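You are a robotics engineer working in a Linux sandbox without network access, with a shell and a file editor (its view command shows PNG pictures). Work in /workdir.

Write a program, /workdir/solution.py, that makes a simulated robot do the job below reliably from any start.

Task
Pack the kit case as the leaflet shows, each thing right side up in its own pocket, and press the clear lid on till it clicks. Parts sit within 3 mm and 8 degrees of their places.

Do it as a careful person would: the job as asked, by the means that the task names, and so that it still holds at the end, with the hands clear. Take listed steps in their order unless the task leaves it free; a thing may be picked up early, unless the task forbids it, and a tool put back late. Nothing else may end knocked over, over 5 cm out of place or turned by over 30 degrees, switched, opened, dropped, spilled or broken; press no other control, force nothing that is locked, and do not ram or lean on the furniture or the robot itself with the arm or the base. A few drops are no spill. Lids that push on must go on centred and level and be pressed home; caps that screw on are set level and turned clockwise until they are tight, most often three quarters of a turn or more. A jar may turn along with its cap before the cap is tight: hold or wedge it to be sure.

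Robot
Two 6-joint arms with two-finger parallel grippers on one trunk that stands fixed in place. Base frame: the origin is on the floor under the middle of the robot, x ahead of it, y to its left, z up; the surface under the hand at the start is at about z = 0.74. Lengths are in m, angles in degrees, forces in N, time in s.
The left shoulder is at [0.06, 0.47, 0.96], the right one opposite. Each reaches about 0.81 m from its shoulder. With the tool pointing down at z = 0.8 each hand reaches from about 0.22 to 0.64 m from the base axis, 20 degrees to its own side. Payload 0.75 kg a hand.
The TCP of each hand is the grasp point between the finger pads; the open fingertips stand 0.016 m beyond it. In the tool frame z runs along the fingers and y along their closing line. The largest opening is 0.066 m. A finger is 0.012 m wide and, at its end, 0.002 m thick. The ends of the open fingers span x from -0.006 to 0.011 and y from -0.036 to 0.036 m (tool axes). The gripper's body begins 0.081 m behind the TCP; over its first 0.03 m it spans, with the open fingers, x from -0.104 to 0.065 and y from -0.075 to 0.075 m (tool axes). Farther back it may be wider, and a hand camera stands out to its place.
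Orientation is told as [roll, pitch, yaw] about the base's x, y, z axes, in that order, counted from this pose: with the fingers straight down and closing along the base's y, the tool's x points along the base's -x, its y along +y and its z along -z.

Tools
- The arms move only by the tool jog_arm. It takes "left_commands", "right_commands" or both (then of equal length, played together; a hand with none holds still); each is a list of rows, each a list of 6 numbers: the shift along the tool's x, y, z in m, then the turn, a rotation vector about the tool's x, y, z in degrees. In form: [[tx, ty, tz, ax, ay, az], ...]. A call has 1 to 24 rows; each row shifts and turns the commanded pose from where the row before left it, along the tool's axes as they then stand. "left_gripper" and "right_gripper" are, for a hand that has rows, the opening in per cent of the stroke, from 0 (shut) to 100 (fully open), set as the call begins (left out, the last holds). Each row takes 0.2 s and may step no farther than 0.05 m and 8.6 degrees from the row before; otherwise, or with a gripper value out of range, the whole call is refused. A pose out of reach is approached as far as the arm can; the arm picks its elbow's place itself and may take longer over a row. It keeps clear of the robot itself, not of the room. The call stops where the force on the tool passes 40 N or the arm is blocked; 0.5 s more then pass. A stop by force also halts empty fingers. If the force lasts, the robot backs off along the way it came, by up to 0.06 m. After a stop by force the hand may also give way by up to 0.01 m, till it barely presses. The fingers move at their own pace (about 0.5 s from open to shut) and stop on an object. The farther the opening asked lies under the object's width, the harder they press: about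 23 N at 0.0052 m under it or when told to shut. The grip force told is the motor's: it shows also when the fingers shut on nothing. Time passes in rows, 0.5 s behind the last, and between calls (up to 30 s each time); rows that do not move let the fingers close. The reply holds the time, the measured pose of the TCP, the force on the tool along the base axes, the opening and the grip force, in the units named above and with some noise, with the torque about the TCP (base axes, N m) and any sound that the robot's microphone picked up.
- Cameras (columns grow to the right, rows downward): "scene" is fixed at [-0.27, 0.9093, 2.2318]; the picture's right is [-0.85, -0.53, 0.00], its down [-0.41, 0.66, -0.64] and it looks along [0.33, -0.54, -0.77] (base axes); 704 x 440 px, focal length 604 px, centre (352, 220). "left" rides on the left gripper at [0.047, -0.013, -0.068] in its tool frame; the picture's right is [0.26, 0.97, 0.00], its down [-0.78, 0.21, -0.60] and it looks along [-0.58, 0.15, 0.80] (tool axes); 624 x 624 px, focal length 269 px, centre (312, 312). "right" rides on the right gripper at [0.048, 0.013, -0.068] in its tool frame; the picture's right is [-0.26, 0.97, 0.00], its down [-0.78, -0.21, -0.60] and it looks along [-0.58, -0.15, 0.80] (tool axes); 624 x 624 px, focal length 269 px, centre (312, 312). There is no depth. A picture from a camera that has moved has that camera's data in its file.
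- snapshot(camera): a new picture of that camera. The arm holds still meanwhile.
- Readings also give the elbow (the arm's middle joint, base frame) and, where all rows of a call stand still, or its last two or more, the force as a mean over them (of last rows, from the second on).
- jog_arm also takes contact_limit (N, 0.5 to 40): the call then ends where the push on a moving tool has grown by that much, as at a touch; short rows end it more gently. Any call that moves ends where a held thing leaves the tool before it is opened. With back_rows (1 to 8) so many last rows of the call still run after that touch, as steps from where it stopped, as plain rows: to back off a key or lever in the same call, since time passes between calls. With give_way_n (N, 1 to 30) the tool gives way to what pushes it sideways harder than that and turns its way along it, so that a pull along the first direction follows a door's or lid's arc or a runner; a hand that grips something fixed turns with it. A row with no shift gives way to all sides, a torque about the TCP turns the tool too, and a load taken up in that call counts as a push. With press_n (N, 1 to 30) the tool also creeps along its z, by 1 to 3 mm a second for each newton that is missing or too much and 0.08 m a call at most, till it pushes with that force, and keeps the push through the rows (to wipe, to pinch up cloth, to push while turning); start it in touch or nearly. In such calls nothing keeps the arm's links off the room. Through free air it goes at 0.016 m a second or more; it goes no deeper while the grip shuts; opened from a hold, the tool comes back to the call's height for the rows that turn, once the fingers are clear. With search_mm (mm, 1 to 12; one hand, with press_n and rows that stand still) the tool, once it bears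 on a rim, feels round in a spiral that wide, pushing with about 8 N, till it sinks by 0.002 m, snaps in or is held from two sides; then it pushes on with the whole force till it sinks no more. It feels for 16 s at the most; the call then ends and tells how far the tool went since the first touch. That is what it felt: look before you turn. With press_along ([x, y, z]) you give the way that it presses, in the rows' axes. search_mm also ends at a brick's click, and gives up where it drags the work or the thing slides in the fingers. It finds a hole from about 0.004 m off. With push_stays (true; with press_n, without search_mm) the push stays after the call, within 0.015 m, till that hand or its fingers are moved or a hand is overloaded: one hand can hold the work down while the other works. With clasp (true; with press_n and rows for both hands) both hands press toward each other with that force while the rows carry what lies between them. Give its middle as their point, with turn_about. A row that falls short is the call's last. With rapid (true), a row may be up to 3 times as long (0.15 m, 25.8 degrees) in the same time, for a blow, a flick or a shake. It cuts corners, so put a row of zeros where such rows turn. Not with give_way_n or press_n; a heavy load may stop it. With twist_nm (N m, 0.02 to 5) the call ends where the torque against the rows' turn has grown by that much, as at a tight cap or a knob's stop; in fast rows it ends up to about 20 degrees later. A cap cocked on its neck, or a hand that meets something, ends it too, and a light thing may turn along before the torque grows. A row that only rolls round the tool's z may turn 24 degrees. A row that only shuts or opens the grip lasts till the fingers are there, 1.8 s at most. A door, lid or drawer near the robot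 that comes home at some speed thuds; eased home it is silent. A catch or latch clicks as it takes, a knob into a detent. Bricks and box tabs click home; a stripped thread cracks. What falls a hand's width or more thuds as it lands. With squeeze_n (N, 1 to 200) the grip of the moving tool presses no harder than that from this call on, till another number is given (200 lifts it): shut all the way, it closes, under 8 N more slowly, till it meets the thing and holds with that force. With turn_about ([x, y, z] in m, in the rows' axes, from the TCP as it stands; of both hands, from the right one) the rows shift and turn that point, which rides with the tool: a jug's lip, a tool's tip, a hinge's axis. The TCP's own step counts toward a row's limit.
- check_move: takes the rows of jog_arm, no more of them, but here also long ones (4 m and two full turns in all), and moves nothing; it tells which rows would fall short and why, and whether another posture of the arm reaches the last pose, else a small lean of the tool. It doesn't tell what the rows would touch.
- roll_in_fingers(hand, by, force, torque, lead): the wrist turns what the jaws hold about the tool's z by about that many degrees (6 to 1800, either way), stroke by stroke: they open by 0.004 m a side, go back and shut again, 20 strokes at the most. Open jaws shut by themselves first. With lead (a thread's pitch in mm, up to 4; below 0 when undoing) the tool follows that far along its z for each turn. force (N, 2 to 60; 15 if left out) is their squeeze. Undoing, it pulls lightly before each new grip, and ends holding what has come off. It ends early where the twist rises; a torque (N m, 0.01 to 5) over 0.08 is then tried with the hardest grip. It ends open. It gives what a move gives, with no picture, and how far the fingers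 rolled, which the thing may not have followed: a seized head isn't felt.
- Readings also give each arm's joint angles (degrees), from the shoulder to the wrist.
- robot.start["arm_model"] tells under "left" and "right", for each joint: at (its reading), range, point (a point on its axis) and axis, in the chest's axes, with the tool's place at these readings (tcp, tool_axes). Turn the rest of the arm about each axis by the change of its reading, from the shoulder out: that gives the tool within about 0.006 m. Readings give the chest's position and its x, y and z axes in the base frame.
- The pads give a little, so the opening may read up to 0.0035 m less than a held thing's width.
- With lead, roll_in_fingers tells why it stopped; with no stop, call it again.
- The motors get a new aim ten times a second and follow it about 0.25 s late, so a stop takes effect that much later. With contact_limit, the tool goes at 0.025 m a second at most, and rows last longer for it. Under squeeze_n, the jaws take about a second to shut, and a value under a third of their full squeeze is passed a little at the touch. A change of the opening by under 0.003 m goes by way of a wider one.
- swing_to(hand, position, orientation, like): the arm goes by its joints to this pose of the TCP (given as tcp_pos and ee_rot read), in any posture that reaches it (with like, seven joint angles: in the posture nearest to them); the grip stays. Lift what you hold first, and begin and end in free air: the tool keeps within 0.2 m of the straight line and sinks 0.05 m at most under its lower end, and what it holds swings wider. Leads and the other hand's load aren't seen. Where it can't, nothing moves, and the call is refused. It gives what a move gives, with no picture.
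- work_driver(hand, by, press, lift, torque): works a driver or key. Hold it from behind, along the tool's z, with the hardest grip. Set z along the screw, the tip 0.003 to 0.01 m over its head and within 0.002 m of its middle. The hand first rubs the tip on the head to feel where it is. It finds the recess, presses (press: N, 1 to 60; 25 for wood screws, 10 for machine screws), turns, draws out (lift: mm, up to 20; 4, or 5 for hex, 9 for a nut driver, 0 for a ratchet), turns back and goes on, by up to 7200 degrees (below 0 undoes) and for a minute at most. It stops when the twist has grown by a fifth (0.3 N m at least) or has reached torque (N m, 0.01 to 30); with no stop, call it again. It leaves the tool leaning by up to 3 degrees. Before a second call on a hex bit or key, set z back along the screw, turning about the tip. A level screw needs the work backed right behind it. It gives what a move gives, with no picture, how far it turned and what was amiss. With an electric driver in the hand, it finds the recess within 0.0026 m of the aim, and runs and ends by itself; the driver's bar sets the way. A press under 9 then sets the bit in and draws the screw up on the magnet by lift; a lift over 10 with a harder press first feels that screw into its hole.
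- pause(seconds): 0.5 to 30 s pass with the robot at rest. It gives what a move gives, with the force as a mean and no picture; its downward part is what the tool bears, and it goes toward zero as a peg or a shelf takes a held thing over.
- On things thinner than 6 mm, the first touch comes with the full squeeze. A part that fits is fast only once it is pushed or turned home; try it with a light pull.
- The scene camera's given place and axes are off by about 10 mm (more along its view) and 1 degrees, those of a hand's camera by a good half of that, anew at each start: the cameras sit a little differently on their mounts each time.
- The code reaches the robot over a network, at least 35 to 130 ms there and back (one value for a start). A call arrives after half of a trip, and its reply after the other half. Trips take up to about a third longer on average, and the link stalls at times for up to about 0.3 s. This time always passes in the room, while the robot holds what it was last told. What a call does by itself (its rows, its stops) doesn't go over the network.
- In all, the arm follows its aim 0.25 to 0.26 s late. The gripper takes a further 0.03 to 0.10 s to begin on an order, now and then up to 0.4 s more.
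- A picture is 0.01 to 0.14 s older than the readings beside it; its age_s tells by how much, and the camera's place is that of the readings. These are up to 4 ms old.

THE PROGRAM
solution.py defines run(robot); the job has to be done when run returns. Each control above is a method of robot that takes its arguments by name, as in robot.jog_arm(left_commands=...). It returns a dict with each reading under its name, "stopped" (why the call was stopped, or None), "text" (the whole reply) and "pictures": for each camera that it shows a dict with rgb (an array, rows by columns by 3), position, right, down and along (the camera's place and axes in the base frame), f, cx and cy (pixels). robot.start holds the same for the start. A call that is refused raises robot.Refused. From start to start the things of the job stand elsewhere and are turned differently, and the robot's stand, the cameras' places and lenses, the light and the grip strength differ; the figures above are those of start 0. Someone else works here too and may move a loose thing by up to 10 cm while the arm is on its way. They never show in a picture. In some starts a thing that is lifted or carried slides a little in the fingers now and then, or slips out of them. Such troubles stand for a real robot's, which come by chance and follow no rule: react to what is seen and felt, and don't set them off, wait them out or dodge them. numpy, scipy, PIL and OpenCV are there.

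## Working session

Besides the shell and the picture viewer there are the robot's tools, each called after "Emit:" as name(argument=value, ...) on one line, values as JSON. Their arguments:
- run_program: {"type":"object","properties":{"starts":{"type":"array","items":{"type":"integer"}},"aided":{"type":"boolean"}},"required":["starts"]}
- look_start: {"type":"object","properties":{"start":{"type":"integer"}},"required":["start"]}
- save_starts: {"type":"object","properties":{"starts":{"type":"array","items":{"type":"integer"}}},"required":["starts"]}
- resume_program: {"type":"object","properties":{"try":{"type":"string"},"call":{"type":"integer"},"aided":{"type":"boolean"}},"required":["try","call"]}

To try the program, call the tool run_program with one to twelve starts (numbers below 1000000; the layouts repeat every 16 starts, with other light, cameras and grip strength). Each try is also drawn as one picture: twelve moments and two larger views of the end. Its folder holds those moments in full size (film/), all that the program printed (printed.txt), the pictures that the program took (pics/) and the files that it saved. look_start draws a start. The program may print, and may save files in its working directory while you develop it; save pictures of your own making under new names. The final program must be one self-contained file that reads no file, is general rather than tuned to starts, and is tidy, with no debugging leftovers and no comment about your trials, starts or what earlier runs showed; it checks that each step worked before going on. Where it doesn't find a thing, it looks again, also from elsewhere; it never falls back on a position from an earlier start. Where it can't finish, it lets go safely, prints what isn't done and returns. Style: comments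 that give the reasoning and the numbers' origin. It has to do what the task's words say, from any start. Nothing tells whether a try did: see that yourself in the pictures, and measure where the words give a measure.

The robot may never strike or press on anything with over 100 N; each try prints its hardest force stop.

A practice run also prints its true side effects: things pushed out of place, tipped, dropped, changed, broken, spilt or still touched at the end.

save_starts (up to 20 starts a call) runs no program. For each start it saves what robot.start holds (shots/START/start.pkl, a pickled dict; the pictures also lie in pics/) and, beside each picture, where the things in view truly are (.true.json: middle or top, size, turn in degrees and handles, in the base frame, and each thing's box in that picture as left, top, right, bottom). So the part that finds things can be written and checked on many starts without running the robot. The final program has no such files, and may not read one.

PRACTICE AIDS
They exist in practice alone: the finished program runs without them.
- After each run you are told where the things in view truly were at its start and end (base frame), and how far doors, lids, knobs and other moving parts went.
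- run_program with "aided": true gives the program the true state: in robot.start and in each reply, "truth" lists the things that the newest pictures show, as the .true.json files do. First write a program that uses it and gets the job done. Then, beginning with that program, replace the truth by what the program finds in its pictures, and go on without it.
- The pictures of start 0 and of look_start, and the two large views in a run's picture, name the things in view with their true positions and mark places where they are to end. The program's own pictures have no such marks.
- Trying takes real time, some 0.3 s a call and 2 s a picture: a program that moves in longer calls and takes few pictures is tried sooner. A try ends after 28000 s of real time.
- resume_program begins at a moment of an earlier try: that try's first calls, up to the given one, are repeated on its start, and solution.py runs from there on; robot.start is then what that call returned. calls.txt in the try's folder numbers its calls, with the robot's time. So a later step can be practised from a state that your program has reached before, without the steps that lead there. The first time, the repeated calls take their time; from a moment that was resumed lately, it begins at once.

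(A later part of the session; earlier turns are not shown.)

```bash
cd /workdir; cat dev/src/90_job.py dev/rec.py dev/e8.py dev/ld.py
```

```text
# ---------------------------------------------------------------- handling the parts

def grid(*axes):
    """All combinations of shifts along x, y and z, given in mm."""
    return np.stack(np.meshgrid(*axes), -1).reshape(-1, 3) * MM


class Hold:
    """A part in an arm's fingers; grip is its pose in the tool's frame."""

    def __init__(self, arm, kind, grip):
        self.arm, self.kind, self.grip = arm, kind, grip

    @property
    def place(self):
        return self.arm.tool @ self.grip

    @property
    def underside(self):
        """Points all over its foot, in tool axes."""
        length, width = TRAY if self.kind is LID else (self.kind.length, self.kind.width)
        return carry(self.grip, grid(*(np.linspace(-0.5, 0.5, int(size / 0.02) + 2) * size / MM for size in (length, width)), 0))

    def hides(self, view):
        place = view.tool @ self.grip
        if self.kind is not LID:
            return [carry(place, body_points(self.kind))]
        foot = corners(TRAY[0] - LID_WALL, TRAY[1] - LID_WALL, LID_BAND / 2)
        block = grid(*[(-2, 2)] * 3)
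        return lid_bodies(place)[1:] + [carry(place, np.r_[a + block, b + block]) for a, b in zip(foot, np.roll(foot, 1, 0))]

    def tool_at(self, place):
        return place @ inverse(self.grip)

    def measure(self, view):
        """Looks whether the part has slid in the fingers, and if so where to."""
        kind, expected = self.kind, view.tool @ self.grip
        yaw = DEG * (not kind.round)
        firm = fit_part(kind, [view], [view.open], expected, [0.2 * MM, 0.3 * MM, 0.2 * MM, 0.2 * DEG, 0.3 * DEG, 0.3 * yaw], (2, 2))
        slid = best_fit(kind, [view], [view.open], expected, [3 * MM, MM, 3 * MM, 0.5 * DEG, 4 * DEG, yaw], grid((-3, 0, 3), 0, (-6, -3, 0, 3)))
        a, b = difference(expected, firm.place), difference(expected, slid.place)  # dev
        note('   hand', view.index, firm.hits, '/', firm.seen, a[:3] / MM, a[3:] / DEG, '|', slid.hits, '/', slid.seen, b[:3] / MM, b[3:] / DEG, 'gap', self.arm.gap / MM)  # dev
        if slid.hits > firm.hits + 0.25 * firm.seen:
            note('   SLID')  # dev
            self.grip = inverse(view.tool) @ slid.place


class Packer(Bench):
    def sight(self, part, views):
        """Corrects a loose part's place from close views of it."""
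        masks = [view.without(self.scene.bodies(part), 2) for view in views]
        doubt = ON_TABLE * [1, 1, 0.3, 1, 1, not part.kind.round]
        fit = best_fit(part.kind, views, masks, part.place, doubt, grid(*[(-4, 0, 4)] * 2, 0))
        like = likeness(part.kind, views[:1], [views[0].open], fit.place)
        d = difference(part.place, fit.place)  # dev
        note('   sight', views[-1].index, fit.hits, fit.share, like, d[:3] / MM, d[3:] / DEG)  # dev
        if fit.share < 0.45:
            raise Trouble(f"the {part.kind.name} is not where it was")
        part.place = fit.place

    def take(self, move, part):
        arm, kind, gap = move.arm, part.kind, opening(part.kind, SPARE_AT_PICK)
        over = kind.height - grip_height(kind) + 22 * MM
        self.travel(arm, raised(part.place @ move.take @ move.grasp, over), gap=FULL_GAP)
        views = [look(arm)]
        self.sight(part, views)
        arm.reach(part.place @ move.take @ move.grasp, 2 * MM, gap)
        views.append(look(arm))
        self.sight(part, views)
        arm.set_gap(0)
        note('   gap', arm.gap / MM, kind.width / MM)  # dev
        if abs(arm.gap + 1.5 * MM - kind.width) > 4 * MM:
            raise Trouble(f"the fingers did not get the {kind.name}")
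        # Closing squares the part up between the pads, but leaves its height and its place along them.
        view = look(arm)
        squared = view.tool @ inverse(move.grasp)
        off = difference(squared, part.place @ level_pose(0, 0, 0, yaw_of(move.take)))
        guess = squared @ small_move(off * [1, 0, 1, 0, 1, 0])
        fit = best_fit(kind, [view], [view.open], guess, [MM, MM, 0.3 * MM, 0.5 * DEG, 0.3 * DEG, DEG * (not kind.round)], grid((-2, 0, 2), 0, 0))
        d = difference(guess, fit.place)  # dev
        note('   off', off[:3] / MM, off[3:] / DEG, 'held', view.index, fit.hits, '/', fit.seen, d[:3] / MM, d[3:] / DEG)  # dev
        if kind is LID:
            self.scene.lid = None
        else:
            self.scene.loose.remove(part)
        return Hold(arm, kind, inverse(view.tool) @ fit.place)

    def bring(self, hold, place):
        self.travel(hold.arm, hold.tool_at(place), hold.underside, hold.kind.width)
        view = look(hold.arm)
        hold.measure(view)
        return view

    def set_down(self, move, hold):
        arm, goal = move.arm, move.spot @ move.leave
        self.bring(hold, raised(goal, 0.02))
        arm.go(hold.tool_at(raised(goal, -MM)), 0.008, free=False)
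        for _ in range(2):
            if hold.place[2, 3] > TABLE + MM:
                arm.go(raised(arm.tool, TABLE - 2 * MM - hold.place[2, 3]), free=False)
        note('   down', (hold.place[2, 3] - TABLE) / MM)  # dev
        part = Part(hold.kind, levelled(hold.place, TABLE))
        if hold.kind is LID:
            self.scene.lid = part
        else:
            self.scene.loose.append(part)
        arm.set_gap(opening(hold.kind, SPARE_AT_PICK))
        arm.go(raised(arm.tool, 0.035))

    def sight_case(self, views, hold):
        case, outline = self.scene.case, self.scene.case.outline()
        hidden = self.scene.bodies()
        if hold.kind is LID:  # no pocket is open now, but the packed parts show through the lid
            hidden = []
            outline = np.vstack([outline] + [moved(raised(pocket.place, -POCKET_DEPTH), part_outline(pocket.kind, np.array([0, 0, 1.0])))
                                             for pocket in case.pockets if pocket.kind is not BALL])
        masks = [view.without(hidden + hold.hides(view), 3) for view in views]
        fit = Fit(views, masks, lambda eye: outline, case.place, [3 * MM, 3 * MM, MM, 0.3 * DEG, 0.3 * DEG, DEG], COARSE)
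        d = difference(case.place, fit.place)  # dev
        note('   case', views[-1].index, fit.hits, fit.share, d[:3] / MM, d[3:] / DEG)  # dev
        if fit.share < 0.3:
            raise Trouble("the case is not where it was")
        case.place = levelled(fit.place, FOAM_TOP)
        return fit.place

    def line_up(self, hold, mouth):
        """Sets the wrist so that the shoulder alone, sinking, takes the foot through the mouth.

        The wrist's short lever places the part to 0.5 mm; shoulder and elbow come to rest 1 to
        3 mm off. On an arc of one joint it does not matter where that joint comes to rest.
        """
        arm = hold.arm
        joints = [1, 3, 4] if hold.kind.round else [1, 3, 4, 5]
        levers = np.array([0, 0, 0, 0.17, 0.2, (TRAY[0] if hold.kind is LID else hold.kind.length) / 2])
        for _ in range(4):
            q = arm.joints

            def miss(values):
                q[joints] = values
                return difference(mouth, arm.true_pose(q) @ hold.grip)[[0, 1, 2, 5]][:len(joints)] / MM

            q[joints] = least_squares(miss, q[joints], method="lm").x
            change = q - arm.joints
            note('   line', (change * levers / MM)[3:], (hold.place[2, 3] - mouth[2, 3]) / MM)  # dev
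            off = np.abs(change) * levers
            if np.linalg.norm(off) < 0.55 * MM:
                break
            arm.follow([arm.joints + change * (off > 0.2 * MM)])

    def wiggle(self, hold, mouth, radius):
        """With the push kept on, the wrist circles the foot round the mouth."""
        arm = hold.arm
        q, command = arm.joints, backward(arm.side, arm.command)
        _, axes, points = chain(arm.side, q)
        slopes = np.cross(axes[3:5], hold.place[:3, 3] - points[3:5])[:, :2].T
        yaw = np.array([axes[3, 2], axes[4, 2]]) / -axes[5, 2]
        off = (mouth - hold.place)[:2, 3]
        commands = []
        for angle, share in zip(np.arange(11) * 45 * DEG, [0.6] + [1] * 8 + [0.5, 0]):
            wrist = np.linalg.solve(slopes, off + share * radius * np.array([np.cos(angle), np.sin(angle)]))
            commands.append(command + np.r_[0, 0, 0, wrist, yaw @ wrist])
        arm.send(commands)

    def enter(self, hold, mouth_in, start_height):
        """Brings the foot some millimetres into the mouth, and returns the mouth as last seen."""
        arm, kind = hold.arm, hold.kind

        def height():
            return difference(mouth, hold.place)[2]

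        def sink(depth):
            drop = np.array([0, 1, 0, 0, 0, 0]) * (height() + depth) / np.linalg.norm((mouth[:3, 3] - SHOULDER[arm.side])[:2])
            arm.follow([arm.joints + drop * share for share in (0.4, 0.7, 1)], free=False)

        views = [self.bring(hold, raised(mouth_in(self.scene.case.place), start_height))]
        mouth = mouth_in(self.sight_case(views, hold))
        for attempt, shift in enumerate([(0, 0), (0, 0), (1.5, 0), (-1.5, 0), (0, 1.5), (0, -1.5)]):
            for _ in range(3):
                off = difference(raised(mouth, 5 * MM), hold.place)
                if abs(off[2]) > 2.5 * MM or np.linalg.norm(off[:2]) > 3 * MM:
                    arm.go(hold.tool_at(raised(mouth, 5 * MM)))
            views = views[:attempt == 0] + [look(arm)]
            hold.measure(views[-1])
            mouth = mouth_in(self.sight_case(views, hold))
            aim = mouth @ pose([shift[0] * MM, shift[1] * MM, 0])
            self.line_up(hold, aim)
            for stage, (depth, radius) in enumerate(((5, 0), (7, 0), (0, 2), (0, 3.2))):
                if depth:
                    sink(depth * MM)
                else:
                    self.wiggle(hold, aim, radius * MM)
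                note('   sink', stage, difference(mouth, hold.place)[:3] / MM, arm.reply[arm.side + '_force'])  # dev
                if height() < -3.5 * MM:
                    note('   ATTEMPT', kind.name, attempt, stage)  # dev
                    return mouth
        raise Trouble(f"the {kind.name} does not go in")

    def insert(self, move, hold, pocket):
        arm, kind = move.arm, hold.kind
        mouth = self.enter(hold, lambda case: case @ pocket.place @ move.leave, 0.04)
        arm.go(hold.tool_at(raised(mouth, -sink_depth(kind, move.tilt))), 0.004, free=False)
        note('   deep', difference(mouth, hold.place)[:3] / MM)  # dev
        hold.measure(look(arm))
        arm.set_gap(opening(kind, SPARE_AT_RELEASE))
        pocket.filled = True
        arm.go(raised(arm.tool, HOVER))
        view = look(arm)
        seat = raised(mouth, -POCKET_DEPTH)
        fit = fit_part(kind, [view], [view.without(self.scene.bodies(pocket) , 2)], seat,
                       [2 * MM, 2 * MM, 0.5 * MM, 0.5 * DEG, 0.5 * DEG, 2 * DEG * (not kind.round)], COARSE)
        d = difference(seat, fit.place)  # dev
        note('   check', view.index, fit.hits, fit.share, d[:3] / MM, d[3:] / DEG)  # dev

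    def put_lid_on(self, move, hold):
        arm = move.arm
        mouth = self.enter(hold, lambda case: case @ move.leave, 0.045)
        arm.go(hold.tool_at(raised(mouth, TRAY_RIM - FOAM_TOP - 2 * MM)), 0.004, free=False)
        note('   deep', difference(mouth, hold.place) / np.repeat([MM, DEG], 3), arm.reply['text'][-200:])  # dev
        hold.measure(look(arm))
        for force in (8, 15, 22, 30):
            arm.reply = arm.robot.jog_arm(**{arm.side + "_commands": [[0] * 6] * 10}, press_n=force, press_along=(-arm.tool[2, :3]).tolist())
            note('   press', force, difference(mouth, hold.place) / np.repeat([MM, DEG], 3), arm.reply[arm.side + '_force'], {k: v for k, v in arm.reply.items() if not k.startswith(('left', 'right', 'chest', 'text', 'pict'))}, arm.reply['text'][-300:].split('chest axes')[-1][40:], arm.reply['text'].split('time:')[0])  # dev
            hold.measure(look(arm))
        arm.command = None
        arm.set_gap(opening(LID, SPARE_AT_PICK))
        self.scene.lid = Part(LID, raised(self.scene.case.place, TRAY_RIM - FOAM_TOP))
        arm.go(raised(arm.tool, HOVER))
        look(arm)

    def let_go(self):
        """Opens the working hand and lifts it clear."""
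        arm = self.working
        if arm is not None:
            arm.set_gap(min(arm.gap + 10 * MM, FULL_GAP))
            arm.go(raised(arm.tool, 0.04))

    def fetch(self, kind, goal, finish):
        """Gets a part of that kind to its goal, where finish(move, hold) takes over."""
        for _ in range(6):
            try:
                parts = [part for part in self.scene.loose + [self.scene.lid] if part and part.kind is kind]
                plans = [(plan_move(list(self.arms.values()), self.scene, part, goal()), part) for part in parts]
                plans = [plan for plan in plans if plan[0]]
                if not plans:
                    raise Trouble(f"no {kind.name} is in reach")
                move, part = min(plans, key=lambda plan: plan[0].cost)
                note(kind.name, move.arm.side, 'tilt', round(move.tilt / DEG), 'cost', move.cost, 'relay' * (move.spot is not None), part.place[:2, 3] / MM, 't', max(a.reply['time'] for a in self.arms.values()))  # dev
                hold = self.take(move, part)
                if move.spot is None:
                    return finish(move, hold)
                self.set_down(move, hold)
            except Trouble as trouble:
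                note('TROUBLE', trouble)  # dev
                if 'in reach' in str(trouble) and getattr(self, 'again', 0): break  # dev
                self.again = 'in reach' in str(trouble)  # dev
                self.let_go()
                self.survey()
        raise Trouble(f"the {kind.name} is not in its place")

    def pack(self):
        scene = self.scene
        for pocket in scene.case.pockets:
            self.fetch(pocket.kind, lambda: scene.seat(pocket), lambda move, hold: self.insert(move, hold, pocket))
        self.fetch(LID, lambda: raised(scene.case.place, TRAY_RIM - FOAM_TOP), self.put_lid_on)


# ---- development only: keeps every view and reply
import pickle, time, sys, traceback
LOG = {'views': [], 'moves': [], 'notes': []}
_look = look
def look(arm, *a, **k):
    v = _look(arm, *a, **k)
    LOG['views'].append(dict(tag=sys._getframe(1).f_code.co_name, side=arm.side, joints=v.joints, gap=v.gap, errors=arm.errors.copy(),
        mount=arm.read_mount, png=cv2.imencode('.png', v.rgb)[1], time=arm.reply['time'], state=STATE()))
    v.index = len(LOG['views']) - 1
    return v
STATE = lambda: None
_follow = Arm.follow
def follow(self, path, *a, **k):
    q0 = self.joints; b = self.bias.copy()
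    r = True
    try: _follow(self, path, *a, **k)
    except Trouble: note('STOP', self.reply['stopped'], self.reply['text'][:300]); raise
    LOG['moves'].append(dict(side=self.side, q0=q0, want=path[-1], got=self.joints, n=len(path), bias=b, time=self.reply['time'], ok=r,
        force=self.reply[self.side + '_force'], gap=self.gap, by=sys._getframe(2).f_code.co_name))
Arm.follow = follow
_notes = open('notes.txt', 'w')
def note(*a):
    print(*['[' + ' '.join('%.1f' % v for v in x.ravel()) + ']' if isinstance(x, np.ndarray) else '%.2f' % x if isinstance(x, (float, np.floating)) else x for x in a], file=_notes, flush=True)
def dump():
    pickle.dump(LOG, open('log.pkl', 'wb'))

def run(robot):
    global STATE
    try:
        p = Packer(robot); sc = p.scene
        def STATE():
            f = sys._getframe(2); d = dict(case=sc.case.place, filled=[k.filled for k in sc.case.pockets], loose=[(k.kind.name, k.place) for k in sc.loose], lid=sc.lid and sc.lid.place)
            L = f.f_locals
            if 'hold' in L: d['hold'] = (L['hold'].kind.name, L['hold'].grip)
            if 'part' in L: d['part'] = (L['part'].kind.name, L['part'].place)
            if 'mouth' in L: d['mouth'] = L['mouth']
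            return d
        LOG['truth'] = robot.start.get('truth')
        sc.take_stock(p.calibrate())
        LOG['errors'] = {s: a.errors for s, a in p.arms.items()}; LOG['case'] = sc.case.place; LOG['mat'] = {s: a.mat_colour for s, a in p.arms.items()}
        LOG['leaflet'] = sc.leaflet
        p.pack(); p.rest()
    except Exception as e: note(traceback.format_exc()); print('exception', e)
    dump()
import sys;sys.path.insert(0,'/workdir/dev')
from lib import *
import lib,pickle,glob,time
np.set_printoptions(precision=2,suppress=True,linewidth=200)
class _A(Arm):
    def __init__(s,side,mount,errors): s.side,s.read_mount,s.errors=side,mount,errors
def load(run,start): return pickle.load(open(f'/workdir/runs/{int(run):03d}_start{start}/log.pkl','rb'))
def view(L,i,final=True):
    d=L['views'][i];v=View.__new__(View);v.arm=_A(d['side'],d['mount'],L['errors'][d['side']] if final and 'errors' in L else d['errors'])
    v.joints=d['joints'];v.rgb=cv2.imdecode(d['png'],1);v.focal=269.1;v.centre=np.array([311.5,311.5]);v.gap=d['gap'];v._paints={};v.arm.mat_colour=L.get('mat',{}).get(d['side']);v.index=i;v.update();v.d=d;return v
def sheet(ims,cols,out='/tmp/a.png',size=None):
    if size: ims=[cv2.resize(i,size,interpolation=cv2.INTER_AREA if size[0]<i.shape[1] else cv2.INTER_CUBIC) for i in ims]
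    ims=list(ims)+[np.zeros_like(ims[0])]*(-len(ims)%cols)
    cv2.imwrite(out,np.vstack([np.hstack(ims[i:i+cols]) for i in range(0,len(ims),cols)])[...,::-1])
def label(im,t): im=im.copy();cv2.putText(im,str(t),(4,18),0,.6,(255,0,255),2);return im
def masked(v,m=None):
    im=v.rgb.copy();c,_=cv2.findContours(v.open if m is None else m,cv2.RETR_LIST,cv2.CHAIN_APPROX_NONE);cv2.drawContours(im,c,-1,(0,255,0),1);return im
def old(run,tags,L):
    out=[]
    for l in pickle.load(open(f'/workdir/runs/{run:03d}_start0/log.pkl','rb')):
        if l['tag'] in tags:
            m=[d['mount'] for d in L['views'] if d['side']==l['h']][0]
            out.append(View(_A(l['h'],m,L['errors'][l['h']]),l['pic'],l['rd'][l['h']+'_finger_gap']))
    return out
KINDS={'red switch box':RED,'brown switch box':BROWN,'blue switch box':BLUE,'white controller pack':PACK,'purple ball':BALL,'black ball seat':SEAT,'cable tin':TIN,'tenting leg':LEG,'brass knob':KNOB,'screw vial':VIAL,'lube pot':LUBE}
import json
def truth(s,L=None):
    T=[]
    for k in (s%16,(s-116)%16+116):
      for f in sorted(glob.glob(f'/workdir/shots/{k}/pics/*.true.json')):
        d=json.load(open(f));T+=(d if isinstance(d,list) else d.get('things',d))
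    if L: T+=L['truth'] or []
    if L and 'scene' in L: T+=L['scene'].get('truth') or []
    U=[]
    for t in T:
        if not any(u['name']==t['name'] and np.abs(np.subtract(u['centre'],t['centre'])).max()<.006 for u in U):U.append(t)
    return U
def true_parts(s,L):
    T=truth(s,L);c=[t for t in T if t['name']=='kit case'][0]
    W=L['case']@inverse(level_pose(*c['centre'][:2],FOAM_TOP,c['yaw']*DEG))
    return [(KINDS[t['name']],W@level_pose(*t['centre'][:2],TABLE,t['yaw']*DEG+(np.pi/2 if 'pack' in t['name'] else 0))) for t in T if t['name'] in KINDS]
def crop(v,P,kind,size=130,draw=True,span=1.1,im=None):
    c=carry(P,[[0,0,kind.height/2]])[0];u=v.project(c);r=max(kind.length,kind.height*1.2)*span/np.linalg.norm(c-v.camera[:3,3])*269*.75
    k=size/2/r;M=np.array([[k,0,size/2-k*u[0]],[0,k,size/2-k*u[1]]]);o=cv2.warpAffine(v.rgb if im is None else im,M,(size,size),flags=cv2.INTER_CUBIC)
    if draw:
        for p in v.project(carry(P,part_outline(kind,(inverse(P)@v.camera)[:3,3])[:,:3]))@M[:,:2].T+M[:,2]:
            x,y=p.round().astype(int)
            if 0<=x<size and 0<=y<size:o[y,x]=(255,0,255)
    return o
def visible(v,P,kind,far=.3):
    X=carry(P,body_points(kind));return sample(v.open,v.project(X)[None]).all() and np.linalg.norm(P[:2,3]-v.camera[:2,3])<far
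KN={k.name:k for k in vars(lib).values() if isinstance(k,Kind)}
def subject(v):
    st=v.d['state']
    if 'hold' in st: return KN[st['hold'][0]],v.tool@st['hold'][1]
    if 'part' in st: return KN[st['part'][0]],st['part'][1]
```

```bash
cd /workdir; cat dev/e10.py dev/t26.py dev/t23.py dev/t20.py dev/t16.py dev/t18.py dev/all18.sh; ls dev/data
```

```text
def tr(arm, kind, near):
    T = [t for t in (LAST[0].get('truth') or []) if kind.name.split()[-1] in t['name']]
    if not T: return None
    t = min(T, key=lambda t: np.linalg.norm(np.array(t['centre'][:2]) - near[:2, 3]))
    c = [t for t in LAST[0]['truth'] if t['name'] == 'kit case']
    return t['centre'], t['tilt'], t['yaw'], c and (c[0]['centre'][:2], c[0]['yaw'])
LAST = [None]
def trials(p, move, hold, pocket, rng):
    arm, kind = hold.arm, hold.kind
    mouth_in = lambda case: case @ pocket.place @ move.leave
    views = [p.bring(hold, raised(mouth_in(p.scene.case.place), 0.04))]
    mouth = mouth_in(p.sight_case(views, hold))
    height = lambda: difference(mouth, hold.place)[2]
    lever = np.linalg.norm((mouth[:3, 3] - SHOULDER[arm.side])[:2])
    J2 = np.array([0, 1, 0, 0, 0, 0.])
    def state(tag): note('      ', tag, difference(mouth, hold.place)[:3] / MM, arm.reply[arm.side + '_force'], 't', arm.reply['time'])
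    for k in range(12):
        method = ('spiral', 'search', 'push')[k % 3]; size = (1.5, 2.5)[k // 3 % 2]; a = rng.uniform(0, 2 * np.pi)
        for _ in range(3):
            off = difference(raised(mouth, 5 * MM), hold.place)
            if abs(off[2]) > 2.5 * MM or np.linalg.norm(off[:2]) > 3 * MM:
                arm.go(hold.tool_at(raised(mouth, 5 * MM)))
        v = look(arm); hold.measure(v); note('   truth', tr(arm, kind, mouth))
        mouth = mouth_in(p.sight_case([v], hold))
        aim = mouth @ pose([size * MM * np.cos(a), size * MM * np.sin(a), 0])
        p.line_up(hold, aim)
        drop = J2 * (height() + 4 * MM) / lever
        arm.follow([arm.joints + drop * share for share in (0.4, 0.7, 1)], free=False)
        state('touch'); v = look(arm); note('   truth', v.index, tr(arm, kind, mouth))
        t0 = arm.reply['time']; d0 = difference(mouth, hold.place)[:3] / MM
        q, command = arm.joints, backward(arm.side, arm.command); middle, width = arm.dead_band(q)
        if method == 'push':
            for extra in (6, 12, 20):
                command[1] = q[1] + middle[1] + width[1] + extra * MM / lever
                arm.send([command] * 2); state(f'push {extra}')
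                if height() < -6 * MM: break
        elif method == 'spiral':
            command[1] = q[1] + middle[1] + width[1] + 6 * MM / lever
            _, axes, points = chain(arm.side, q)
            slopes = np.cross(axes[3:5], hold.place[:3, 3] - points[3:5])[:, :2].T
            yaw = np.array([axes[3, 2], axes[4, 2]]) / -axes[5, 2]
            for radius in (1, 2, 3):
                ang = np.arange(11) * 45 * DEG
                W = np.linalg.solve(slopes, radius * MM * np.array([np.cos(ang), np.sin(ang)]) * np.r_[.7, np.ones(8), .5, 0]).T
                W = np.c_[W, W @ yaw]
                lead = np.sign(np.diff(W, axis=0, prepend=0)) * width[3:] * [1, 1, 0]; lead[-1] = 0
                arm.send([command + np.r_[0, 0, 0, w] for w in W + lead]); state(f'spiral {radius}')
                if height() < -5 * MM: break
        else:
            arm.reply = arm.robot.jog_arm(**{arm.side + "_commands": [[0] * 6] * 3}, press_n=8, search_mm=4, press_along=(-arm.tool[2, :3]).tolist())
            arm.command = None; state('search'); note('      ', arm.reply['stopped'], '|', arm.reply['text'].split('time:')[0][:300], '|', arm.reply['text'].split('chest axes')[-1][75:375])
        v = look(arm); note('   truth', v.index, tr(arm, kind, mouth))
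        note('RESULT', kind.name, round(move.tilt / DEG), method, size, d0, difference(mouth, hold.place)[:3] / MM, arm.reply['time'] - t0)
        arm.follow([arm.joints + J2 * (height() - 5 * MM) / lever * s for s in (.5, 1)], free=False)
    p.insert(move, hold, pocket)

def run(robot):
    global STATE
    snap = robot.snapshot
    class R:
        def __getattr__(s, k): return getattr(robot, k)
        def snapshot(s, **k): LAST[0] = snap(**k); return LAST[0]
    try:
        p = Packer(R()); sc = p.scene
        def STATE():
            f = sys._getframe(2); d = dict(case=sc.case.place, filled=[k.filled for k in sc.case.pockets], loose=[(k.kind.name, k.place) for k in sc.loose], lid=sc.lid and sc.lid.place, truth=LAST[0].get('truth'))
            L = f.f_locals
            if 'hold' in L: d['hold'] = (L['hold'].kind.name, L['hold'].grip)
            if 'part' in L: d['part'] = (L['part'].kind.name, L['part'].place)
            if 'mouth' in L: d['mouth'] = L['mouth']
            return d
        LOG['truth'] = robot.start.get('truth')
        sc.take_stock(p.calibrate())
        LOG['errors'] = {s: a.errors for s, a in p.arms.items()}; LOG['case'] = sc.case.place; LOG['mat'] = {s: a.mat_colour for s, a in p.arms.items()}
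        LOG['leaflet'] = sc.leaflet
        rng = np.random.default_rng(int(sc.case.place[0, 3] * 1e6))
        for i in (1, 3, 6, 9, 11, 13):
            pocket = sc.case.pockets[i]
            try: p.fetch(pocket.kind, lambda: sc.seat(pocket), lambda move, hold: trials(p, move, hold, pocket, rng))
            except Trouble as e: note('GAVE UP', e)
            dump()
        p.rest()
    except Exception as e: note(traceback.format_exc()); print('exception', e)
    dump()
from ld import *
# pick fit then loose in-hand fits
names=sys.argv[1:] or ['red switch box','brown switch box','blue switch box','controller pack','ball','cable tin','ball seat','lube pot','screw vial','knob','tenting leg']
for name in names:
    k=KN[name];D=pickle.load(open(f'data/{name}.pkl','rb'));R=[];Z=[];SH=[]
    for c in D:
        vs=[view(c['L'],i) for i in c['sight'][-2:]];pl=vs[1].d['state']['part'][1]
        f=best_fit(k,vs,[v.open for v in vs],levelled(pl,TABLE+.7*MM),ON_TABLE*[1,1,1,1,1,not k.round],[(0,0,0)]);pl=f.place;Z.append((pl[2,3]-TABLE)/MM);SH.append(f.share)
        h=view(c['L'],c['held'])
        if not c['hand']: continue
        g0=view(c['L'],c['hand'][0]).d['state']['hold'][1];guess=h.tool@g0
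        guess=guess@small_move(difference(guess,pl@level_pose(0,0,0,wrapped(yaw_of(guess)-yaw_of(pl))))*[1,0,1,0,1,0])
        f=best_fit(k,[h],[h.open],guess,[MM,MM,.3*MM,.5*DEG,.3*DEG,DEG*(not k.round)],grid((-2,0,2),0,0));g=inverse(h.tool)@f.place
        line='%d/%d t%3d z%4.1f sh %.2f held %d/%d %s'%(c['run'],c['s'],c['tilt'],Z[-1],SH[-1],f.hits,f.seen,difference(guess,f.place)[:3]/MM)
        for i in c['hand'][:2]:
            v=view(c['L'],i);e=v.tool@g
            f=best_fit(k,[v],[v.open],e,[3*MM,.3*MM,3*MM,.3*DEG,4*DEG,.5*DEG*(not k.round)],grid((-3,0,3),0,(-6,-3,0,3)));d=difference(e,f.place);d=np.r_[d[:3]/MM,d[4]/DEG];R.append(d)
            line+=' | %d/%d [%4.1f %4.1f %4.1f %4.1f]'%(f.hits,f.seen,*d)
        if len(names)<4: print(line)
    R=np.array(R);print(name,'pick z %.2f sd %.2f share %.2f'%(np.mean(Z),np.std(Z),np.mean(SH)),'loose median',np.median(R,0),'mad',1.48*np.median(abs(R-np.median(R,0)),0),'max',abs(R).max(0))
# collects small picture sets per kind into one pickle, for fast offline work
from ld import *
import re
D=[]
for f in sorted(glob.glob('/workdir/runs/01[378]_start*/notes.txt')):
    run,s=re.findall(r'(\d+)_start(\d+)',f)[0];L=load(run,s);cur=None
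    lines=open(f).read().split('\n')
    for n,l in enumerate(lines):
        if ' tilt ' in l and not l.startswith(' '):
            cur=dict(run=int(run),s=int(s),kind=l.split(' left ')[0].split(' right ')[0],tilt=int(l.split('tilt ')[1].split()[0]),relay='relay' in l,sight=[],held=None,hand=[],lines=[]);D.append(cur)
        if cur is None: continue
        cur['lines'].append(l)
        for key,pat in (('sight',r'sight (\d+)'),('hand',r'hand (\d+)')):
            m=re.search(pat,l)
            if m: cur[key].append(int(m.group(1)))
        m=re.search(r'held (\d+)',l)
        if m: cur['held']=int(m.group(1))
    for c in D:
        if (c['run'],c['s'])==(int(run),int(s)) and c['held'] is not None:
            ids=c['sight']+[c['held']]+c['hand']
            c['L']=dict(views={i:L['views'][i] for i in ids},errors=L['errors'],mat=L['mat'])
D=[c for c in D if 'L' in c]
import os;os.makedirs('/workdir/dev/data',exist_ok=True)
for k in set(c['kind'] for c in D):
    pickle.dump([c for c in D if c['kind']==k],open(f'/workdir/dev/data/{k}.pkl','wb'));print(k,sum(c['kind']==k for c in D))
from ld import *
def show(run,s,idx,size=300,span=1.3):
    L=load(run,s);out=[]
    for i in idx:
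        v=view(L,i);k,P=subject(v)
        im=v.rgb.copy()
        out.append(label(crop(v,P,k,size,span=span),f'{s}:{i}'))
    return out
if __name__=='__main__':
    a=sys.argv[1:];ims=[]
    for t in a[1:]:
        s,r=t.split(':');ims+=show(a[0],int(s),[int(x) for x in r.split(',')])
    sheet(ims,5)
import sys;sys.path.insert(0,'dev')
from ld import *
from t15 import matcol
for s in map(int,sys.argv[1:]):
    L=load(12,s);V=[view(L,i) for i in range(len(L['views']))];col=matcol(L,V)
    for v in V:v.arm.mat_colour=col[v.arm.side]
    V=[v for v in V if v.d['tag']=='survey' or v.index%3==0]
    t=time.time();T=true_parts(s,L)
    M=[v.without([carry(L['case'],np.r_[corners(*TRAY,0),corners(*TRAY,-.022)])],2) for v in V]
    lf=search_leaflet(V,M);t1=time.time()
    M=[v.without([leaflet_points(lf)],2,m) for v,m in zip(V,M)]
    lid=search_lid(V,M);t2=time.time()
    print(s,'leaflet',lf[:2,3],round(yaw_of(lf)/DEG),'lid',lid.place[:3,3]*1e3,round(yaw_of(lid.place)/DEG),lid.hits,round(lid.share,2))
    M=[v.without([carry(lid.place,np.r_[corners(*TRAY,0),corners(*TRAY,.004)]),carry(lid.place,body_points(HANDLE))],2,m) for v,m in zip(V,M)];out=''
    for kind,n in ((RED,1),(BLUE,1),(BROWN,1),(PACK,2),(TIN,1),(BALL,1),(SEAT,1),(LUBE,1),(KNOB,2),(VIAL,1),(RING,1),(LEG,4)):
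        F=search_parts(kind,V,M,n+2);out+=' '+kind.name.split()[-1][:4]
        for i,(sc,P) in enumerate(F):
            d=min([np.linalg.norm(P[:2,3]-Q[:2,3])*1e3 for k,Q in T if k is kind]+[99]);out+=' %s%.2f/%.0f'%('X' if i>=n else '',sc,d)
        if len(F)<n:out+=' MISSING'
        M=[v.without([carry(P,body_points(kind)) for _,P in F[:n]],1,m) for v,m in zip(V,M)]
    print('  ',out,'t %.1f %.1f %.1f'%(t1-t,t2-t1,time.time()-t2))
import sys;sys.path.insert(0,'dev')
from ld import *
from ld import _A
from t15 import matcol
import os
def scene_of(s):
    f=f'/tmp/scene{s}.pkl'
    L=load(12,s);V=[view(L,i) for i in range(len(L['views']))];col=matcol(L,V)
    for v in V:v.arm.mat_colour=col[v.arm.side]
    arms=[[v.arm for v in V if v.arm.side==side][0] for side in SIDES]
    sc=Scene();sc.case.place=L['case']
    if os.path.exists(f):
        d=pickle.load(open(f,'rb'));K={k.name:k for k in vars(lib).values() if isinstance(k,Kind)}
        sc.lid,sc.leaflet,sc.bare,sc.strange=d[:4];sc.loose=[Part(K[n],P) for n,P in d[4]]
    else:
        sc.take_stock([v for v in V if v.d['tag']=='survey' or v.index%3==0])
        pickle.dump((sc.lid,sc.leaflet,sc.bare,sc.strange,[(p.kind.name,p.place) for p in sc.loose]),open(f,'wb'))
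    return sc,arms
if __name__=='__main__':
  for s in map(int,sys.argv[1:]):
    sc,arms=scene_of(s);t=time.time();out=''
    T=sc.terrain();im=np.dstack([sc.strange*120,sc.bare*90,sc.bare*0]).astype(np.uint8);im[T.heights>TABLE+.001]=255
    for pk in sc.case.pockets:
        for _ in range(3):
            c=[(plan_move(arms,sc,p,sc.seat(pk)),p) for p in sc.loose if p.kind is pk.kind];c=[x for x in c if x[0]]
            if not c: out+=' %s:NONE'%pk.kind.name[:4];break
            m,p=min(c,key=lambda x:x[0].cost)
            out+=' %s:%s%d/%.1f%s'%(pk.kind.name[:4],m.arm.side[0],round(m.tilt/DEG),m.cost,'>' if m.spot is not None else '')
            if m.spot is None: sc.loose.remove(p);pk.filled=True;break
            p.place=m.spot;cv2.circle(im,tuple(to_cells(m.spot[:2,3]).astype(int).tolist()),4,(0,0,255),-1)
    lid=Part(HANDLE,sc.lid);sc.lid=None
    m=plan_move(arms,sc,lid,raised(sc.case.place,-.01))
    out+=' LID '+('%s%d/%.1f%s'%(m.arm.side[0],round(m.tilt/DEG),m.cost,'>' if m.spot is not None else '') if m else 'NONE')
    print(s,out,'t%.0f'%(time.time()-t));cv2.imwrite(f'/tmp/m{s}.png',label(im.transpose(1,0,2)[::-1,::-1][60:].copy(),s)[...,::-1])
cd /workdir; sh dev/mk.sh; (python dev/t18.py 33 34 35 36 38 39 > /tmp/a.txt 2>&1 &  python dev/t18.py 40 41 42 43 44 45 > /tmp/b.txt 2>&1; wait); cat /tmp/a.txt /tmp/b.txt; python -c "
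import sys;sys.path.insert(0,'dev')
from ld import *
sheet([cv2.imread(f'/tmp/m{s}.png')[...,::-1] for s in (33,34,35,36,38,39,40,41,42,43,44,45)],3,size=(480,276))"
ball seat.pkl
ball.pkl
blue switch box.pkl
brown switch box.pkl
cable tin.pkl
controller pack.pkl
knob.pkl
lid.pkl
lube pot.pkl
red switch box.pkl
screw vial.pkl
tenting leg.pkl
```

```bash
cd /workdir; sed -n 25,130p runs/017_start44/notes.txt | cut -c1-170; cat dev/e11.py | head -50
```

```text
red switch box right tilt 10 cost 1.69  [343.9 -303.0] t 128.00
   sight 36 86 0.96 1.00 [0.4 0.0 -0.3] [0.0 -0.0 -0.5]
   sight 37 162 0.93 1.00 [0.2 0.0 0.4] [-0.0 0.0 -0.0]
   gap 18.80 20.00
   off [0.5 0.2 0.6] [-0.1 -0.1 -0.4] held 38 55 / 58 [-0.4 0.7 0.0] [-0.2 -0.7 -0.1]
   hand 39 55 / 58 [-0.2 0.1 -0.2] [0.0 0.3 0.0] | 56 / 58 [-0.1 0.1 -0.2] [0.1 0.9 -0.1] gap 18.80
   case 39 143 0.84 [0.4 -0.5 0.4] [-0.0 -0.2 0.1]
   hand 40 53 / 58 [-0.2 0.0 -0.2] [0.1 0.2 0.1] | 53 / 58 [-0.2 0.1 -0.3] [0.2 0.2 0.1] gap 18.80
   case 40 216 0.84 [-0.0 0.2 0.7] [0.2 -0.1 0.0]
   line [-0.6 -2.2 0.1] 5.45
   line [0.6 1.0 0.1] 7.00
   line [-0.4 -1.3 0.1] 7.78
   line [0.0 0.9 0.1] 7.41
   sink 0 [-1.4 1.0 -4.8] [-16.1, -15.4, -2.6]
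   ATTEMPT red switch box 0 0
   deep [0.3 -0.5 -8.6]
   hand 41 55 / 58 [-0.3 0.1 -0.1] [0.0 0.3 -0.0] | 57 / 58 [-0.4 0.1 0.2] [0.1 1.3 -0.1] gap 18.80
   check 42 67 1.00 [0.4 -0.5 -0.5] [0.1 -0.4 -0.3]
brown switch box right tilt 10 cost 0.74  [570.4 -191.5] t 164.70
   sight 43 90 1.00 0.67 [1.0 0.3 -0.3] [-0.0 0.0 0.0]
   sight 44 168 0.93 0.69 [0.2 0.1 0.1] [0.0 -0.0 0.0]
   gap 18.80 20.00
   off [0.3 0.1 -0.1] [-0.0 -0.1 0.1] held 45 58 / 58 [0.0 0.7 0.6] [-0.2 0.3 0.0]
   hand 46 58 / 58 [-0.2 0.1 0.2] [0.0 0.1 -0.1] | 59 / 59 [-0.3 0.2 0.3] [0.0 0.2 -0.1] gap 18.80
   case 46 169 0.94 [-0.0 -0.1 0.5] [0.3 -0.1 -0.1]
   hand 47 46 / 58 [-0.0 -0.0 0.0] [-0.0 -0.0 -0.0] | 54 / 58 [-0.2 -0.0 0.1] [-0.0 0.2 -0.1] gap 18.80
   case 47 241 0.85 [0.1 0.1 0.3] [-0.1 -0.2 0.0]
   line [-0.5 -2.8 0.1] 5.46
   line [0.2 0.2 0.1] 6.32
   sink 0 [-0.2 -0.0 -2.6] [-3.2, -2.5, -1.8]
   sink 1 [-1.2 1.1 -6.7] [-3.0, -1.6, -3.1]
   ATTEMPT brown switch box 0 1
   deep [0.6 -0.4 -5.6]
   hand 48 53 / 58 [-0.1 0.1 0.3] [0.0 -0.1 -0.1] | 56 / 56 [-1.6 1.2 3.1] [0.5 0.8 -0.4] gap 18.80
   check 49 63 0.95 [0.2 0.6 0.3] [-0.1 0.6 -0.4]
blue switch box right tilt -5 cost 0.72  [340.0 -423.4] t 188.60
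   sight 50 56 0.78 1.00 [-0.6 -0.1 -0.6] [0.0 0.0 -0.3]
   sight 51 109 0.80 1.00 [-0.0 -0.1 0.1] [0.0 -0.0 0.0]
   gap 18.80 20.00
   off [-0.2 -2.3 0.6] [-0.3 0.1 -0.0] held 52 41 / 41 [0.4 0.7 0.0] [0.2 -0.4 0.6]
   hand 53 38 / 42 [-0.1 0.1 0.1] [-0.0 0.0 -0.1] | 42 / 42 [-0.4 0.2 0.6] [-0.1 0.9 -0.3] gap 18.80
   case 53 156 0.82 [-0.6 0.0 0.3] [0.2 -0.1 -0.1]
   hand 54 42 / 42 [0.1 0.1 0.1] [0.0 -0.3 -0.1] | 42 / 42 [0.2 0.1 -0.0] [0.1 -0.5 -0.0] gap 18.80
   case 54 212 0.72 [0.1 0.1 0.2] [0.0 -0.2 -0.0]
   line [0.0 -2.1 0.1] 4.38
   line [0.4 0.5 -0.0] 6.41
   line [0.4 0.5 -0.0] 6.41
   line [-0.3 -0.8 -0.0] 6.40
   sink 0 [-0.0 0.6 -3.7] [4.1, 2.9, -1.8]
   ATTEMPT blue switch box 0 0
   deep [-0.3 -0.5 -7.8]
   hand 55 42 / 42 [-0.0 0.2 0.3] [-0.0 -0.3 -0.3] | 41 / 42 [-0.2 0.3 0.7] [0.0 0.2 -0.3] gap 18.80
   check 56 60 1.00 [0.4 -0.2 -0.6] [0.1 -0.3 0.4]
cable tin left tilt 30 cost 2.48  [647.1 229.9] t 217.40
   sight 57 43 0.60 0.95 [-0.3 -0.1 -0.1] [-0.0 -0.0 -0.0]
   sight 58 91 0.64 0.95 [-0.1 0.2 0.2] [0.0 -0.0 -0.0]
   gap 48.50 50.00
   off [-0.4 -1.4 0.6] [-0.2 -0.0 0.1] held 59 36 / 47 [-0.0 -0.5 0.4] [-0.0 -0.5 -0.0]
   hand 60 31 / 47 [0.1 -0.1 0.1] [-0.1 -0.2 0.0] | 40 / 46 [0.9 -0.0 0.2] [-0.3 1.5 0.0] gap 48.50
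   case 60 195 0.87 [0.9 0.3 -0.1] [-0.1 -0.1 0.0]
   hand 61 27 / 47 [0.1 -0.0 0.0] [0.0 -0.1 -0.0] | 38 / 46 [0.7 0.3 0.2] [0.1 1.6 -0.0] gap 48.50
   case 61 356 0.84 [-0.3 -0.1 0.6] [-0.2 0.1 0.0]
   line [0.8 -2.6 0.0] 3.56
   line [-0.2 0.5 0.0] 7.65
   sink 0 [1.1 -0.2 0.7] [6.2, -9.2, 0.1]
   sink 1 [1.1 -0.1 -0.8] [6.5, -12.0, 2.8]
   sink 2 [-0.7 0.3 -1.9] [-1.7, 4.2, 0.6]
   sink 3 [-0.0 -0.6 -1.9] [-5.7, 7.0, 0.5]
   hand 62 32 / 47 [0.0 -0.0 0.0] [-0.0 -0.3 -0.0] | 40 / 46 [0.8 0.2 0.2] [-0.0 1.5 0.0] gap 48.50
   case 62 172 0.84 [0.8 0.3 0.7] [-0.0 0.0 0.1]
   line [-1.6 -2.1 0.0] 4.44
   line [0.7 0.9 0.0] 6.04
   line [-0.4 0.5 0.0] 9.04
   line [0.7 -0.7 0.0] 4.59
   sink 0 [-0.5 0.4 -1.2] [-0.6, 0.2, -0.2]
   sink 1 [-0.0 -0.4 -1.5] [-0.3, 2.6, 0.3]
   sink 2 [-0.5 -0.7 -0.4] [-13.3, 20.8, 0.1]
   sink 3 [1.3 1.5 -0.4] [3.7, -4.8, -0.2]
   hand 63 28 / 47 [0.1 -0.0 0.1] [0.0 -0.3 0.0] | 37 / 46 [0.6 0.1 0.5] [0.0 1.2 -0.0] gap 48.50
   case 63 169 0.84 [0.3 -0.2 0.6] [-0.0 0.0 0.0]
   line [0.6 -3.8 0.0] 3.91
   line [-0.1 0.3 0.0] 6.10
   sink 0 [1.7 0.3 -0.5] [13.1, -18.5, 1.9]
   sink 1 [1.2 0.6 -0.4] [-11.1, 19.5, 0.0]
   sink 2 [2.0 1.3 -0.3] [-2.6, 4.4, 0.0]
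   sink 3 [2.2 -0.9 0.4] [0.2, -1.1, -0.3]
   hand 64 25 / 47 [0.0 -0.1 0.0] [-0.0 -0.3 -0.0] | 36 / 46 [0.5 0.2 0.6] [0.0 1.1 -0.0] gap 48.50
   case 64 172 0.84 [0.2 0.4 0.6] [-0.0 0.0 0.0]
   line [1.2 0.1 0.0] 3.95
   line [0.0 0.5 0.0] 2.00
   sink 0 [-2.1 -0.3 -1.2] [0.3, -0.1, -1.0]
   sink 1 [-2.1 -0.3 -3.1] [9.2, -15.6, 0.0]
   sink 2 [-2.2 -0.3 -5.9] [2.9, -6.7, -1.5]
   ATTEMPT cable tin 3 2
   deep [0.4 -0.1 -7.1]
   hand 65 27 / 47 [-0.0 0.0 0.1] [0.0 -0.4 0.0] | 31 / 47 [0.3 0.1 0.1] [0.1 -0.7 -0.0] gap 48.50
   check 66 51 0.70 [1.0 -0.0 -0.6] [-0.0 0.2 -0.0]
ball seat left tilt 15 cost 2.21  [336.5 327.7] t 286.30
   sight 67 69 0.96 0.71 [0.5 0.2 -0.4] [0.0 -0.0 0.0]
   sight 68 119 0.84 0.71 [-0.1 -0.2 0.3] [0.0 -0.0 0.0]
   gap 42.60 44.00
   off [-0.2 -1.3 1.6] [-0.3 -0.1 0.2] held 69 45 / 45 [0.3 -0.4 -0.2] [0.1 -0.4 0.0]
   hand 70 39 / 45 [-0.0 0.1 -0.1] [-0.0 -0.1 -0.0] | 40 / 44 [0.2 0.1 -0.3] [-0.1 -0.3 0.0] gap 42.60
   case 70 240 0.88 [-0.0 0.1 0.8] [-0.1 0.3 -0.1]
   hand 71 42 / 45 [-0.0 -0.1 -0.1] [-0.0 -0.1 -0.0] | 41 / 45 [0.1 -0.1 -0.1] [-0.2 -0.2 -0.0] gap 42.60
   case 71 369 0.79 [0.1 0.3 0.9] [0.4 0.1 0.1]
import re, pickle
def run(robot):
    R = []
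    for side, sg in (('left', 1), ('right', -1)):
        arm = Arm(robot, side)
        arm.follow(sweep(arm, arm.joints, arm.joints_for(mirrored(arm, REST, 1.02))))
    for side, sg in (('left', 1), ('right', -1)):
        arm = Arm(robot, side); arm.reply = robot.pause(seconds=.5); arm.anchor()
        for z, dh, tilt in ((.755, 0, 0), (.755, 60, 0), (.755, -60, 0), (.755, 0, -20), (.755, 0, 20), (.79, 0, 0), (.755, 120, 0), (.755, -120, 0))[:8 if sg == 1 else 1]:
            print(side, z, dh, tilt)
            for y in np.arange(-.04, .5, .04):
                at, rows, P = arm.command, [], []
                for k, x in enumerate(np.r_[.34, np.arange(.34, .13, -.01)]):
                    p = np.array([x, sg * y, z + .15 * (k == 0)]); o = p - SHOULDER[side]
                    t = pose(p, hand_rotation(np.arctan2(o[1], o[0]) + dh * DEG, tilt * DEG)); d = difference(at, t); at = t
                    rows.append(np.r_[d[:3], d[3:] / DEG].tolist()); P.append(t)
                txt = robot.check_move(**{side + '_commands': rows})['text']
                m = re.search(r'short: row ([\d, ]+)\((.{0,50})', txt)
                R.append((side, P, txt))
                print('  %.2f' % y, 'ok' if not m else '%.2f %s' % (P[int(m.group(1).split(',')[0]) - 1][0, 3], m.group(2)[7:42]))
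    pickle.dump(R, open('R.pkl', 'wb'))
```

```bash
cd /workdir; grep -B3 "TROUBLE.*where it was" runs/01[3-8]*/notes.txt | grep -v "deep\|hand" | cut -c1-170 | head -40; grep -A22 "^lid" runs/017_start44/notes.txt | cut -c1-260; ls runs/017_start44
```

```text
runs/013_start42/notes.txt-   check 81 41 0.85 [-0.6 -0.5 0.6] [0.8 -1.2 -0.0]
runs/013_start42/notes.txt-controller pack right tilt -5 cost 0.80  [320.5 -448.0] t 295.60
runs/013_start42/notes.txt-   sight 82 0 0.00 0.00 [0.0 0.0 0.0] [0.0 0.0 0.0]
runs/013_start42/notes.txt:TROUBLE the controller pack is not where it was
--
runs/017_start42/notes.txt-   check 65 51 0.71 [-0.6 -0.4 -0.6] [0.1 0.2 0.0]
runs/017_start42/notes.txt-ball seat left tilt 20 cost 1.29  [478.5 93.5] t 274.20
runs/017_start42/notes.txt-   sight 66 0 0.00 0.00 [-4.0 -4.0 0.0] [0.0 0.0 0.0]
runs/017_start42/notes.txt:TROUBLE the ball seat is not where it was
--
runs/017_start44/notes.txt-   check 117 50 0.68 [0.2 0.5 -0.3] [0.1 -0.0 -0.0]
runs/017_start44/notes.txt-knob left tilt 35 cost 4.02  [462.6 383.0] t 533.60
runs/017_start44/notes.txt-   sight 118 5 0.05 0.00 [-4.2 -3.1 0.0] [-0.0 0.0 -0.0]
runs/017_start44/notes.txt:TROUBLE the knob is not where it was
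--
runs/018_start33/notes.txt-   truth ([0.42, -0.03, 0.777], 1, -91.0, ([0.42, 0.031], -91.0))
runs/018_start33/notes.txt-   case 161 25 0.12 [-0.9 -0.5 1.3] [-0.0 -0.2 1.5]
runs/018_start33/notes.txt:TROUBLE the case is not where it was
--
runs/018_start33/notes.txt-   SLID
runs/018_start33/notes.txt-   truth ([0.355, 0.023, 0.783], 1, 108.0, ([0.411, 0.034], -92.0))
runs/018_start33/notes.txt-   case 428 39 0.18 [-2.2 -0.4 -1.0] [0.2 0.1 2.3]
runs/018_start33/notes.txt:TROUBLE the case is not where it was
lid right tilt 0 cost 0.31  [565.4 -411.8] t 866.50
   sight 194 156 0.76 0.94 [2.8 -1.3 -0.1] [-0.0 0.0 -0.0]
   sight 195 279 0.81 0.97 [-1.7 1.2 1.7] [0.0 0.0 -0.0]
   gap 15.50 14.00
   off [-2.2 0.9 3.6] [-0.1 0.0 -0.2] held 196 105 / 116 [-0.6 0.8 0.0] [-0.1 -0.1 -0.2]
   hand 197 105 / 116 [0.1 0.0 0.0] [0.0 -0.1 0.0] | 105 / 116 [0.2 0.0 0.0] [0.0 -0.1 0.0] gap 15.50
   case 197 238 0.60 [0.4 0.3 -0.0] [-0.1 0.3 0.1]
   hand 198 104 / 116 [0.1 0.0 0.0] [0.0 -0.1 0.0] | 105 / 116 [1.8 0.0 -0.1] [0.1 0.2 -0.0] gap 15.50
   case 198 407 0.61 [0.0 0.1 0.0] [-0.5 -0.0 0.0]
   line [-0.4 -1.2 0.7] 2.76
   line [0.2 -0.6 -0.5] 3.16
   line [0.1 0.8 0.5] 3.16
   line [-0.3 -0.9 0.2] 3.56
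   sink 0 [0.1 0.1 -1.2] [1.7, 1.8, -1.6]
   sink 1 [-1.3 1.1 -5.9] [-2.2, -2.6, -5.2]
   ATTEMPT lid 0 1
   deep [1.4 -0.9 -6.9 -0.1 -0.2 0.0]  -0.2991, 1.1512]
right joints allow a turn about the tool's z of: [220.0, -130.0]
chest position: [-0.0001, -0.0, 0.9602]
chest axes: [[1.0, 0.0, 0.0002], [0.0, 1.0, 0.0001], [-0.0002, -0.0001, 1.0]]
   hand 199 57 / 115 [-0.1 -0.4 0.1] [-0.4 0.2 0.0] | 57 / 114 [-0.3 -0.4 0.1] [-0.4 0.2 -0.0] gap 15.50
   press 8 [0.7 -0.7 -8.4 -0.1 -0.3 -0.1] [2.2, 3.5, 10.2] {'stopped': None, 'time': 900.2, 'heard': 'snap'} ], [-0.0003, -0.0001, 1.0]]
heard: snap 
calls.txt
film
film.png
log.pkl
notes.txt
pics
printed.txt
solution.py
```

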